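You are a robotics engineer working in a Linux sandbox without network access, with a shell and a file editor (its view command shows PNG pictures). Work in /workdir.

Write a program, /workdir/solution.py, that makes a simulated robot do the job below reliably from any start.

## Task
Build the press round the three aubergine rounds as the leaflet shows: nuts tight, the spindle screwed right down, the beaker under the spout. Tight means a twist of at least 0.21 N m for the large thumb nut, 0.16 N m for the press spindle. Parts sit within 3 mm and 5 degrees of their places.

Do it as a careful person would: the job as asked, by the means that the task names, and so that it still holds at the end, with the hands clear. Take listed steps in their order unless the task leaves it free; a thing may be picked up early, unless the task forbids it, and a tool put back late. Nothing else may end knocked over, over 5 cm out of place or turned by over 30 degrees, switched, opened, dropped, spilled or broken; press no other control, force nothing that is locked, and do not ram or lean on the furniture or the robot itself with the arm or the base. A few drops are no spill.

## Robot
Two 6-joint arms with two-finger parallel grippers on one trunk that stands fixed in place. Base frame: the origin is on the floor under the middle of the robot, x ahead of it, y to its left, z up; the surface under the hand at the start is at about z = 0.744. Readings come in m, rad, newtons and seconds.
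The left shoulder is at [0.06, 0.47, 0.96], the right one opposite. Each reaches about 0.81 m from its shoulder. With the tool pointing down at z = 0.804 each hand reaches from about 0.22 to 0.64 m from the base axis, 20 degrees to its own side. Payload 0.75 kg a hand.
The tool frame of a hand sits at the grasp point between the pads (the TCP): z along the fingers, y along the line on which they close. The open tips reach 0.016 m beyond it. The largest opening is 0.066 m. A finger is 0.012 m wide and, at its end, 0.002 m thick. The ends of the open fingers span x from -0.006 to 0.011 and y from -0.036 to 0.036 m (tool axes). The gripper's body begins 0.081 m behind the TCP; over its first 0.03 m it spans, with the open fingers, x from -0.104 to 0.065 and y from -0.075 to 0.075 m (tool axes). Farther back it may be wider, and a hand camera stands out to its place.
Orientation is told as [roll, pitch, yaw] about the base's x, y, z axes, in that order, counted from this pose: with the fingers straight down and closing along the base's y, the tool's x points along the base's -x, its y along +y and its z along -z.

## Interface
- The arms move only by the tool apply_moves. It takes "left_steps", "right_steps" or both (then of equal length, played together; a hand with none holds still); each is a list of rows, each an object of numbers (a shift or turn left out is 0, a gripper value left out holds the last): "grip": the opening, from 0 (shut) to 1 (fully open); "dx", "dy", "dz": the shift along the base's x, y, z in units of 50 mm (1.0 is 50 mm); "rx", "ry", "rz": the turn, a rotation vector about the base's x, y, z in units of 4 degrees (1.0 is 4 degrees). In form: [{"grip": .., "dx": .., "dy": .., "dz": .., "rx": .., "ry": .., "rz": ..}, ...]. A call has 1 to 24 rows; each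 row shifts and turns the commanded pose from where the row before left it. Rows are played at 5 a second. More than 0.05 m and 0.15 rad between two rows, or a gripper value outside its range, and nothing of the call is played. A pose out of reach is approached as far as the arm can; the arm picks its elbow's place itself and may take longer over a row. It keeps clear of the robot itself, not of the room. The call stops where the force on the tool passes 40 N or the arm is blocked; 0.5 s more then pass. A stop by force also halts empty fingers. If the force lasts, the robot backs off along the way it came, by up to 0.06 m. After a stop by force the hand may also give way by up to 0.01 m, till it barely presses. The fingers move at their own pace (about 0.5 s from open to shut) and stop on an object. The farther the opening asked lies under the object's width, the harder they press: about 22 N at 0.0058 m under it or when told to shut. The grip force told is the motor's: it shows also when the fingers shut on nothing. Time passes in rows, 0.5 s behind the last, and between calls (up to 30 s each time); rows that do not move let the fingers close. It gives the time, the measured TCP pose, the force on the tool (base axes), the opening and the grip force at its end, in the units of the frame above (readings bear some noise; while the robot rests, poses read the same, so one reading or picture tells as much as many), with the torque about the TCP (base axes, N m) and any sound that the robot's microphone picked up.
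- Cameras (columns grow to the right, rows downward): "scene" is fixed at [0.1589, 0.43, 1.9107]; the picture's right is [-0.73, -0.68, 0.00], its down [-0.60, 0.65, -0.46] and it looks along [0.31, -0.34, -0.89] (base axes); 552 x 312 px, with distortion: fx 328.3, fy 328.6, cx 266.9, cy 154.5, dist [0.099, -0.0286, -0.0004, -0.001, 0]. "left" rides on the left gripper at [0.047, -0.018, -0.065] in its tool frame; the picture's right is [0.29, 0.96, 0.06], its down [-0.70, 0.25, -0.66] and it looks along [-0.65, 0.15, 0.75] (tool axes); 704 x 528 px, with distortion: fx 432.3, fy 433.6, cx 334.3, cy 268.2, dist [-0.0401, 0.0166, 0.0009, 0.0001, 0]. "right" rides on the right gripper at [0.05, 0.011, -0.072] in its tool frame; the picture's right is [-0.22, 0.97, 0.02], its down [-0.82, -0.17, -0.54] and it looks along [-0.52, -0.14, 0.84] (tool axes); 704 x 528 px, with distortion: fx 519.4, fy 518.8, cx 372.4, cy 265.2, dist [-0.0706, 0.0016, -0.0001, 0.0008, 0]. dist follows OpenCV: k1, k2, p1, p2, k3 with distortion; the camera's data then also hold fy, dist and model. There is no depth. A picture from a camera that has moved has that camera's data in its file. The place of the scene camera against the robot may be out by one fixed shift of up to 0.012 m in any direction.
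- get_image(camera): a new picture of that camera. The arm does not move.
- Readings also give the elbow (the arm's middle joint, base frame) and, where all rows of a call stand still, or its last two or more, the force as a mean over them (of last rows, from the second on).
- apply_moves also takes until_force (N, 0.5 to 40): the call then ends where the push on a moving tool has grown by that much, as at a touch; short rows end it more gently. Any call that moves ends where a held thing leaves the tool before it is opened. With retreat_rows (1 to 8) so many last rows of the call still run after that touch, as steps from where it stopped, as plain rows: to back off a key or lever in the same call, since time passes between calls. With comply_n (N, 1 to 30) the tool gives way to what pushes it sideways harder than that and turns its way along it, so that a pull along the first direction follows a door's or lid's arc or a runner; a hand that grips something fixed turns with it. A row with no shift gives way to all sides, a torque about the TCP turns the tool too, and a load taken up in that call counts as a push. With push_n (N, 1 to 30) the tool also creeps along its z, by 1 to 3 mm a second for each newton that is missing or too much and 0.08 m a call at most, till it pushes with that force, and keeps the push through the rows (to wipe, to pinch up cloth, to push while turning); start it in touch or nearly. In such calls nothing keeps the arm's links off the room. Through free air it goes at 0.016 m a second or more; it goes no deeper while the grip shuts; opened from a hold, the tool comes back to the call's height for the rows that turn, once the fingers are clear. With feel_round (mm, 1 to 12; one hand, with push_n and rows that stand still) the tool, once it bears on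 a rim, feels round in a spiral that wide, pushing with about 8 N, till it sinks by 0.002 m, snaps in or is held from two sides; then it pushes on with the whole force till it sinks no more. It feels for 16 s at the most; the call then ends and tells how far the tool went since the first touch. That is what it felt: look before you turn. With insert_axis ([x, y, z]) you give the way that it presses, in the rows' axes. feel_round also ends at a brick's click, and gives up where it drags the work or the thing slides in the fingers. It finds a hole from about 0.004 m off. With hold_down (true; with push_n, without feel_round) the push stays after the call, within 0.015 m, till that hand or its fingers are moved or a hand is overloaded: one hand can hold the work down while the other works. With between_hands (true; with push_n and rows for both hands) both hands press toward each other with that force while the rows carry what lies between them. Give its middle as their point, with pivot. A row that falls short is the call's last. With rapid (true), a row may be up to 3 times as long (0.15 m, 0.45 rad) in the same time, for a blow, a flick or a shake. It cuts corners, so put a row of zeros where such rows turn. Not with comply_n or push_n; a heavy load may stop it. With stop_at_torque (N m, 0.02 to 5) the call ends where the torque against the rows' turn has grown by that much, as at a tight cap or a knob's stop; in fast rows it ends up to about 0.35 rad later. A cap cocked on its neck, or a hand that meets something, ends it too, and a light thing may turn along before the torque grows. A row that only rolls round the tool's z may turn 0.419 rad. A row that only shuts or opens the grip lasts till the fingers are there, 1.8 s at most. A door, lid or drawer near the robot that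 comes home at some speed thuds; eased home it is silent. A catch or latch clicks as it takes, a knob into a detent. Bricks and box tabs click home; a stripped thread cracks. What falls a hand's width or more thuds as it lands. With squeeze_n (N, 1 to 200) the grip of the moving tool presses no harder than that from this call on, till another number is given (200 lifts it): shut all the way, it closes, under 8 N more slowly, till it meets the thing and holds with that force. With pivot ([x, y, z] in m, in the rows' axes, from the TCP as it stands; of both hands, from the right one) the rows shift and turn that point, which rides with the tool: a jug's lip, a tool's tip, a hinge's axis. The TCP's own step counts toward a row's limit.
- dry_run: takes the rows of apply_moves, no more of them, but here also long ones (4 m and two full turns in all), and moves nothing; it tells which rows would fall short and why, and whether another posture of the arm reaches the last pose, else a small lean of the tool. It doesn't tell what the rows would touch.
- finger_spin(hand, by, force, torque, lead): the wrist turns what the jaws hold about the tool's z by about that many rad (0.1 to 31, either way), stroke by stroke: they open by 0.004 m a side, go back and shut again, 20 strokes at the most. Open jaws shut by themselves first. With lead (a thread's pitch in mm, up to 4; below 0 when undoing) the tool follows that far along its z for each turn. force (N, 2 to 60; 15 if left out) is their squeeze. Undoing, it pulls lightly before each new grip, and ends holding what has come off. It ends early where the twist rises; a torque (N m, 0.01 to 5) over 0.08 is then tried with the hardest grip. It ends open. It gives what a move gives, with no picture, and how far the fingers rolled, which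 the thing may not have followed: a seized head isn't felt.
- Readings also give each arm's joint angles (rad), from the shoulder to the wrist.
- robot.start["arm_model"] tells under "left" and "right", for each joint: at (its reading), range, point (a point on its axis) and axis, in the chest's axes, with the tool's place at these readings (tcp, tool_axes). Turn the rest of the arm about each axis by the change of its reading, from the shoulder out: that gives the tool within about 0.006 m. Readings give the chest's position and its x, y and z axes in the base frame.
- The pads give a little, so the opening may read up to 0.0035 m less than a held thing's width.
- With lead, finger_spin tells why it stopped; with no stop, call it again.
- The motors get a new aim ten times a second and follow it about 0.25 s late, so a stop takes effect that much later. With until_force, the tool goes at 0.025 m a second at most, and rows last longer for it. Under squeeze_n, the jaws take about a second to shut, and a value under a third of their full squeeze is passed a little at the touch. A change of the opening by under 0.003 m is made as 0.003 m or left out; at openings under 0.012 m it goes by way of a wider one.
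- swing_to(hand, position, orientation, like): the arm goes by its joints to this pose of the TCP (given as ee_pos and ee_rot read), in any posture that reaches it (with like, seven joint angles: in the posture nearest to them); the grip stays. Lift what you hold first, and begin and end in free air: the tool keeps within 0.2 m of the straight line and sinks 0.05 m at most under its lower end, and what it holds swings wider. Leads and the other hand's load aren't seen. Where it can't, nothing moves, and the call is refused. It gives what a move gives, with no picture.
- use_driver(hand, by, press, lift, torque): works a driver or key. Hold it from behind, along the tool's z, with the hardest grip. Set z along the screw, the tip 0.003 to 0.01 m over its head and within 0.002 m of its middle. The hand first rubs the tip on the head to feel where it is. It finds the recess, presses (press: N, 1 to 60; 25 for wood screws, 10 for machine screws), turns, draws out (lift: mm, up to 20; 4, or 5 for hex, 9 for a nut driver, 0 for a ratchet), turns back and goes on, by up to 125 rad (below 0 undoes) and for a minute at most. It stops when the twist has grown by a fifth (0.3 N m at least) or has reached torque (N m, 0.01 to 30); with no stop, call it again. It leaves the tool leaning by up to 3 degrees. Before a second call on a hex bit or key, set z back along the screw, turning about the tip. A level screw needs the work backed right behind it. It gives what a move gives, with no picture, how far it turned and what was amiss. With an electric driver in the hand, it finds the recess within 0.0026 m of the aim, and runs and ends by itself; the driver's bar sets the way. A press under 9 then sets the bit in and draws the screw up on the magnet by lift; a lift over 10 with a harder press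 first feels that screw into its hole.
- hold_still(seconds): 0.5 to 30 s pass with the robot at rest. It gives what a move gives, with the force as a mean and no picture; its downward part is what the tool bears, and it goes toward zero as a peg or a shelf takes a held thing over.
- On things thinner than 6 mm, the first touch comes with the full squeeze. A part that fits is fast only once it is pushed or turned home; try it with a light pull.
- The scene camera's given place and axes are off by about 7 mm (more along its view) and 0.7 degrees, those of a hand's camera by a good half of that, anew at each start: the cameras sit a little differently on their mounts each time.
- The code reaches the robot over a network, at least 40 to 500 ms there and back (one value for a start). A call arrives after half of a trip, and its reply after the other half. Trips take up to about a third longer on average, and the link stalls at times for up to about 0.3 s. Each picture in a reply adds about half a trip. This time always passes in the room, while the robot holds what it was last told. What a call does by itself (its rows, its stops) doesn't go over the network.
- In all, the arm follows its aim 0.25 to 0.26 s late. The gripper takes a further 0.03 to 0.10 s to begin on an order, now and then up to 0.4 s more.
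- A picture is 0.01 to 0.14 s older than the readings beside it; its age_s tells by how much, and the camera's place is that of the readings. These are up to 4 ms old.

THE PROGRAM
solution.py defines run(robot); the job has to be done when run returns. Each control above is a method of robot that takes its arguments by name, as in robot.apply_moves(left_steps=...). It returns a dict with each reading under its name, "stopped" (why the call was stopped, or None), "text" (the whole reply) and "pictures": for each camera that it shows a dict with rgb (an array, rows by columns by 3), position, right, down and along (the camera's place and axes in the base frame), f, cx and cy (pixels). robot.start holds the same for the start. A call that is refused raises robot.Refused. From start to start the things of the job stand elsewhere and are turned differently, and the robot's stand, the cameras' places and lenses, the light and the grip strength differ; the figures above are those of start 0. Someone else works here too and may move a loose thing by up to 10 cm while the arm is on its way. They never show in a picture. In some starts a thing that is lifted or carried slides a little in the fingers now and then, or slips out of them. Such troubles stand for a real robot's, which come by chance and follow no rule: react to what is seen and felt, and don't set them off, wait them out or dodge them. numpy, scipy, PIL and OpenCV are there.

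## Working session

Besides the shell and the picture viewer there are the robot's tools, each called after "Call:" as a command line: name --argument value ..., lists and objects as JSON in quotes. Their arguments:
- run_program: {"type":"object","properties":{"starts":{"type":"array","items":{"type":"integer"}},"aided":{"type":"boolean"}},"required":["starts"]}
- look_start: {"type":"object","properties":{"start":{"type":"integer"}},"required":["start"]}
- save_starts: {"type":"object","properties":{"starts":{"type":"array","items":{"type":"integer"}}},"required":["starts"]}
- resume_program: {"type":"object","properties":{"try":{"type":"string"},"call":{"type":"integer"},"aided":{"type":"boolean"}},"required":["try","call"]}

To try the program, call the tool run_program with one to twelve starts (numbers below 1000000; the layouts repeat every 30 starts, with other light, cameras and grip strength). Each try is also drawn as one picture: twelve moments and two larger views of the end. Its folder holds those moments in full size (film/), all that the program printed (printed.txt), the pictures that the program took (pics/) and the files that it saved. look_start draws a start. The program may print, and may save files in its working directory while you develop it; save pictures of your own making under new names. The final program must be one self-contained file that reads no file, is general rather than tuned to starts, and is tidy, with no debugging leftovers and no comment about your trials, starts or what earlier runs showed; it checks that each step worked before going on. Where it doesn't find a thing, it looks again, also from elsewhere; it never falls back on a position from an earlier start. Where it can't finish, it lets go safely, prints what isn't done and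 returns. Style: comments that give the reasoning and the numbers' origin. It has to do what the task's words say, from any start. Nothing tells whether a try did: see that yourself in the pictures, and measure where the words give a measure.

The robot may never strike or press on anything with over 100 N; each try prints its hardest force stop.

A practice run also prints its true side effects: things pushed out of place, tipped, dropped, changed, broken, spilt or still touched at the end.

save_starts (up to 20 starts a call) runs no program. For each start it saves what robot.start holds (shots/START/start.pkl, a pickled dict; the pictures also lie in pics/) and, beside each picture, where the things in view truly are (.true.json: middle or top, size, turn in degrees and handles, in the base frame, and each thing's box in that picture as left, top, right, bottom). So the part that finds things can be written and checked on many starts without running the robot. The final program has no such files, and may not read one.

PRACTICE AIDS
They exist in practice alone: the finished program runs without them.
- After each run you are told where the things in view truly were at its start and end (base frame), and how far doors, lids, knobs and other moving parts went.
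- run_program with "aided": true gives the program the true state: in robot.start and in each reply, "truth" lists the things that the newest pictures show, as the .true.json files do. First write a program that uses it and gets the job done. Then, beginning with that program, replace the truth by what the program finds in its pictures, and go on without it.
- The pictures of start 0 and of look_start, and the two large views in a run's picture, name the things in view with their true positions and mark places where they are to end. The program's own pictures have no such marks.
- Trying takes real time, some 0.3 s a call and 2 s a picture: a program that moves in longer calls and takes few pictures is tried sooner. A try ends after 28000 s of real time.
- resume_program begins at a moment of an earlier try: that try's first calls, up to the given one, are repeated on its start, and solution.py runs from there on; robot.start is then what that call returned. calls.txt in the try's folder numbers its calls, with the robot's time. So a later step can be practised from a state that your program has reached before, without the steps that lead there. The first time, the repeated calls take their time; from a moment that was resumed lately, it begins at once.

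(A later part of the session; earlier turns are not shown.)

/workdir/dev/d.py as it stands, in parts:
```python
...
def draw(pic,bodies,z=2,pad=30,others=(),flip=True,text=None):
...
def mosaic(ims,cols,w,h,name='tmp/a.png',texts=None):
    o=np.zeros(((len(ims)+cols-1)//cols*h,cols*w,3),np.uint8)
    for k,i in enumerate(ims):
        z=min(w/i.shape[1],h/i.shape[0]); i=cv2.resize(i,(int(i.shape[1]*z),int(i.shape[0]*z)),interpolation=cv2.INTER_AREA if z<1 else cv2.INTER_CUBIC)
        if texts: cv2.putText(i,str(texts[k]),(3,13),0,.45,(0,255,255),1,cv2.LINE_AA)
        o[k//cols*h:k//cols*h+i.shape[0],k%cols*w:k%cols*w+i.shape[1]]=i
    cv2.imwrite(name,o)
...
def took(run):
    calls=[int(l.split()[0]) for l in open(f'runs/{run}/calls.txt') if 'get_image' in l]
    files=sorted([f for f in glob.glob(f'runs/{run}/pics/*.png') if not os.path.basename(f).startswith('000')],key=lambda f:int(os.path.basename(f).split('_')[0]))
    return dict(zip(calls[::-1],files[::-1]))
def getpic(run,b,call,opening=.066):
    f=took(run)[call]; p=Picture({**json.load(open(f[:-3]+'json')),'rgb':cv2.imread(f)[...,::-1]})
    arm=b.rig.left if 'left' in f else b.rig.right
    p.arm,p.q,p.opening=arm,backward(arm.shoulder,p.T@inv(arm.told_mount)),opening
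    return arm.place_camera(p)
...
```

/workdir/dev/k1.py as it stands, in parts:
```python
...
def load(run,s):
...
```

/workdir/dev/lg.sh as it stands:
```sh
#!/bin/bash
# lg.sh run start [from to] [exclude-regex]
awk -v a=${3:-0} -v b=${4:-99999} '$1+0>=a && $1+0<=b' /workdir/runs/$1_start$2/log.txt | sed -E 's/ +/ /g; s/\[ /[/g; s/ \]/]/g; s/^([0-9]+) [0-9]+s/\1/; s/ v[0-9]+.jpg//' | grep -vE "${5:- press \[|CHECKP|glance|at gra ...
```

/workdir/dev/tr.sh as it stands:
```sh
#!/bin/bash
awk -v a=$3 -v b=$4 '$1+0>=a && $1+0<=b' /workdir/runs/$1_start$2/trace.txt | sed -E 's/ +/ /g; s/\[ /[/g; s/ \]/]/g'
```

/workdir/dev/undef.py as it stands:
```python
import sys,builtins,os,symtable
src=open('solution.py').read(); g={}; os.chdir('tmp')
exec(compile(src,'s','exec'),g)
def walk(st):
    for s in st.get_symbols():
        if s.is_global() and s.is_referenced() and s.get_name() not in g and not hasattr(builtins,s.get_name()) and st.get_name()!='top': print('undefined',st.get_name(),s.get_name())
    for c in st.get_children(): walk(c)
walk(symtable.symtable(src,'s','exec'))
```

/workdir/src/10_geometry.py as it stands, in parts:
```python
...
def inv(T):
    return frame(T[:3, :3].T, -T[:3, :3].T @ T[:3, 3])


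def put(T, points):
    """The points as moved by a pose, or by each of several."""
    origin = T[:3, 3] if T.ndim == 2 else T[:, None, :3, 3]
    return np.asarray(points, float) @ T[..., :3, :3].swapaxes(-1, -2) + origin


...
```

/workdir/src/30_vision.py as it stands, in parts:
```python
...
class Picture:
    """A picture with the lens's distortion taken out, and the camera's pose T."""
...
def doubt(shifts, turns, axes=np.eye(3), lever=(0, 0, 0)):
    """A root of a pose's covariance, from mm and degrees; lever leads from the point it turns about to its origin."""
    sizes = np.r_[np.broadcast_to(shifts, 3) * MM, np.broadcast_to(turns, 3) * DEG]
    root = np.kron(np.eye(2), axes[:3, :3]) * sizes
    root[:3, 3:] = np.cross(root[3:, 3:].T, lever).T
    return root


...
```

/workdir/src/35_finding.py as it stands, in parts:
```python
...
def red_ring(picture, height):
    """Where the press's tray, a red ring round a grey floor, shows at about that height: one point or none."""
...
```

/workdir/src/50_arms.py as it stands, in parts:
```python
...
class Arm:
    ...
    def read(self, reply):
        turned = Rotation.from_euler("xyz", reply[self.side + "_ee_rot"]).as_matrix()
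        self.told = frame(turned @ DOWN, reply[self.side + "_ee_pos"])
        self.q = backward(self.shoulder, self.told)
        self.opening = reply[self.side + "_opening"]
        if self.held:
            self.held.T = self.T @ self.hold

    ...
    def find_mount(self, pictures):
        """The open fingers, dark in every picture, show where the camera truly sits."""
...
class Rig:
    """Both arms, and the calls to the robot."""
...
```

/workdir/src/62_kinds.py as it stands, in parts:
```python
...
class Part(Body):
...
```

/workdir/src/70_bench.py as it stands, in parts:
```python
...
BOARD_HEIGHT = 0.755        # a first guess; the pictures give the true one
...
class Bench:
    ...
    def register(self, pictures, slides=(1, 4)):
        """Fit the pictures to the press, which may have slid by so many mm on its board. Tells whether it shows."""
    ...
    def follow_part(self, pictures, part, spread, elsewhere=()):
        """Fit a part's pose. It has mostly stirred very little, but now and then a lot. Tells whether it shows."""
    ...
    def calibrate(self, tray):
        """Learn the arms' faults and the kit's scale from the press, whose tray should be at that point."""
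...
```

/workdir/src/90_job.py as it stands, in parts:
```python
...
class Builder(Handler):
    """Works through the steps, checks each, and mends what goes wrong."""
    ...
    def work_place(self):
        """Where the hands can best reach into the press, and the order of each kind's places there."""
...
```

```bash
cd /workdir; W=150 ./dev/lg.sh 051 167; ./dev/tr.sh 051 167 358 400 | grep " r " | sed -E 's/dq.*way/way/' | cut -c1-200
```

```text
354 followed hoop 0.401 [-4.72 -6.87 21.74 -137.31 -53.81 -1.83]
358 stretched [0.97 0.9 0.5 0.15 1.13 -0.17] 
364 stretched [0.97 0.94 0.43 0.15 1.17 -0.17] 
369 stretched [0.97 0.89 0.54 0.15 1.11 -0.17] 
374 stretched [0.97 0.93 0.45 0.15 1.16 -0.17] 
383 followed hoop 0.497 [-0.87 -1.06 -1.21 23.57 14.03 -29.85]
395 followed beaker 0.474 [-1.15 0.23 -1.64 -5.82 2.71 -10.09]
398 plan beaker right 0.154 41.024 [-0.26 0. -0.97] [0.19 0.17 -0.97] False 
401 gripped 39.600 41.024 [-0.95 -0.78 -1.8 0.59 -2.4 -0.34] 
402 turn 0.080 
409 followed beaker 0.464 [1.99 -0.12 0.83 -1.72 -7.37 -0.03]
414 placed [-0.5 0.49 -0.05 3.98 -1.87 1.91] 
423 followed beaker 0.540 [-0.52 0.49 -0.69 -6.19 1.99 0.02]
423 checked 1.036 0.373 [-0.34 0.63 -0.69] 
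427 followed beaker 0.551 [0.07 0.1 0.28 0.35 -0.54 0.85]
429 plan beaker left 0.159 41.024 [-0.13 0. -0.99] [0.12 0.04 -0.99] False 
432 gripped 39.600 41.024 [0.16 0.47 -2.75 1.05 2.33 4.16] 
434 turn 0.870 
443 followed beaker 0.457 [-1.02 -0.06 2.67 3.8 8.72 -0.08]
449 placed [-0.2 0.03 0.18 -1.12 -3.56 -2.72] 
457 followed beaker 0.477 [-1.17 0.66 1.08 4.58 1.9 -0.02]
457 checked 1.673 0.284 [-0.91 0.99 1.08] 
358 794 r 10 F 1 [-0.49 -0.93 0.34 -1.33 2.1 -2.2] way [0 1 1 1 -1 -1] q [0.97 0.9 0.5 0.15 1.13 -0.17] F [3.7, 3.5, 4.4] [-0.3, 0.34, 0.01] 2.6
362 812 r 51 F 1 [-0.62 0.27 -3.69 -1.5 1.81 6.39] way [-1 -1 1 -1 1 -1] q [-0.36 -0.44 1.95 -0.03 1.63 -0.37] F [10.6, -2.2, 2.8] [-0.01, -0.31, -0.01] 2.6
364 822 r 43 F 1 [0.49 -0.06 0.46 -2.02 5.01 1.42] way [1 1 1 1 -1 -1] q [0.97 0.94 0.43 0.15 1.17 -0.17] F [3.8, 5.4, 3.7] [-0.28, 0.33, 0.01] 2.6
367 837 r 57 F 1 [-0.13 0.57 -1.69 -2.49 -1.15 6.47] way [-1 -1 1 -1 1 -1] q [-0.36 -0.44 1.94 -0.02 1.64 -0.37] F [11.3, -2.4, 2.5] [0.06, -0.36, 0.04] 2.6
369 846 r 43 F 1 [0.41 -1.41 0.34 0.59 -0.64 -5.77] way [1 1 1 1 -1 -1] q [0.97 0.89 0.54 0.15 1.11 -0.17] F [-2.3, -4.9, 1.2] [-0.26, 0.2, -0.04] 2.6
372 859 r 49 F 1 [1.07 -0.04 -0.19 -2.48 -1.12 4.56] way [-1 -1 1 -1 1 -1] q [-0.36 -0.44 1.94 -0.02 1.64 -0.37] F [11.0, -2.2, 2.1] [0.05, -0.36, -0.01] 2.6
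374 869 r 43 F 1 [-0.97 -0.18 -0.26 -2.09 5.1 -1.82] way [1 1 1 1 -1 -1] q [0.97 0.93 0.45 0.15 1.16 -0.17] F [4.0, 5.6, 4.1] [-0.3, 0.26, 0.01] 2.6
377 882 r 45 F 1 [1.52 2.32 1.49 7.39 2.54 2.35] way [1 1 1 -1 1 1] q [1.17 0.5 1.68 -0.01 0.95 0.37] F [1.7, 1.4, 1.5] [0.46, -0.01, -0.02] 2.6
386 904 r 4 F 1 [0.27 1.16 0.15 5.88 0.86 -4.] way [1 1 1 -1 -1 1] q [1.18 0.56 1.69 -0.04 0.9 0.38] F [2.0, 4.0, 2.8] [-0.2, 0.33, -0.1] 2.6
387 905 r 4 T 1 [0.42 -0.18 -0.65 2.29 1.19 -0.3] way [1 1 1 -1 -1 0] q [1.18 0.57 1.69 -0.05 0.89 0.37] F [0.4, 1.8, 2.1] [-0.09, 0.26, -0.12] 2.6
389 908 r 5 F 1 [0.55 0.81 0.81 4.74 -0.44 8.08] way [1 -1 -1 0 1 0] q [1.18 0.52 1.68 -0.04 0.95 0.36] F [-0.1, -2.0, -8.8] [0.35, -0.18, 0.01] 14.4
390 913 r 22 F 1 [-1.13 -0.03 -0. -4.47 -1.1 1.61] way [-1 -1 1 1 1 -1] q [-0.36 -0.44 1.94 -0.03 1.64 -0.37] F [11.1, -3.5, 4.6] [-0.09, -0.36, 0.0] 14.4
392 920 r 17 F 1 [2.08 2.15 2.66 5.47 -2.89 -1.47] way [1 1 -1 1 -1 1] q [0.64 0.55 1.32 -0.02 1.08 0.02] F [-13.9, -10.6, 0.9] [-0.17, 0.29, 0.07] 65.9
394 925 r 24 F 1 [1.3 -1.7 1.6 4.98 -9.6 3.77] way [-1 1 -1 1 -1 1] q [0.26 0.87 1.26 0.99 1.1 1.55] F [-7.4, -2.0, 4.5] [-0.03, 0.22, 0.34] 65.9
398 934 r 29 F 1 [-0.71 -0.19 -1.09 -3.16 2.15 3.] way [1 1 1 1 -1 -1] q [0.61 0.8 1.18 0.03 0.91 -0.2] F [4.1, 2.9, 4.2] [-0.28, 0.26, 0.01] 51.1
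400 936 r 5 T 1 [-0.35 -0.18 0.4 1.39 -5.87 1.19] way [-1 1 1 1 -1 -1] q [0.61 0.83 1.21 0.03 0.84 -0.2] F [4.1, 3.3, 4.1] [-0.29, 0.24, 0.04] 51.1
```

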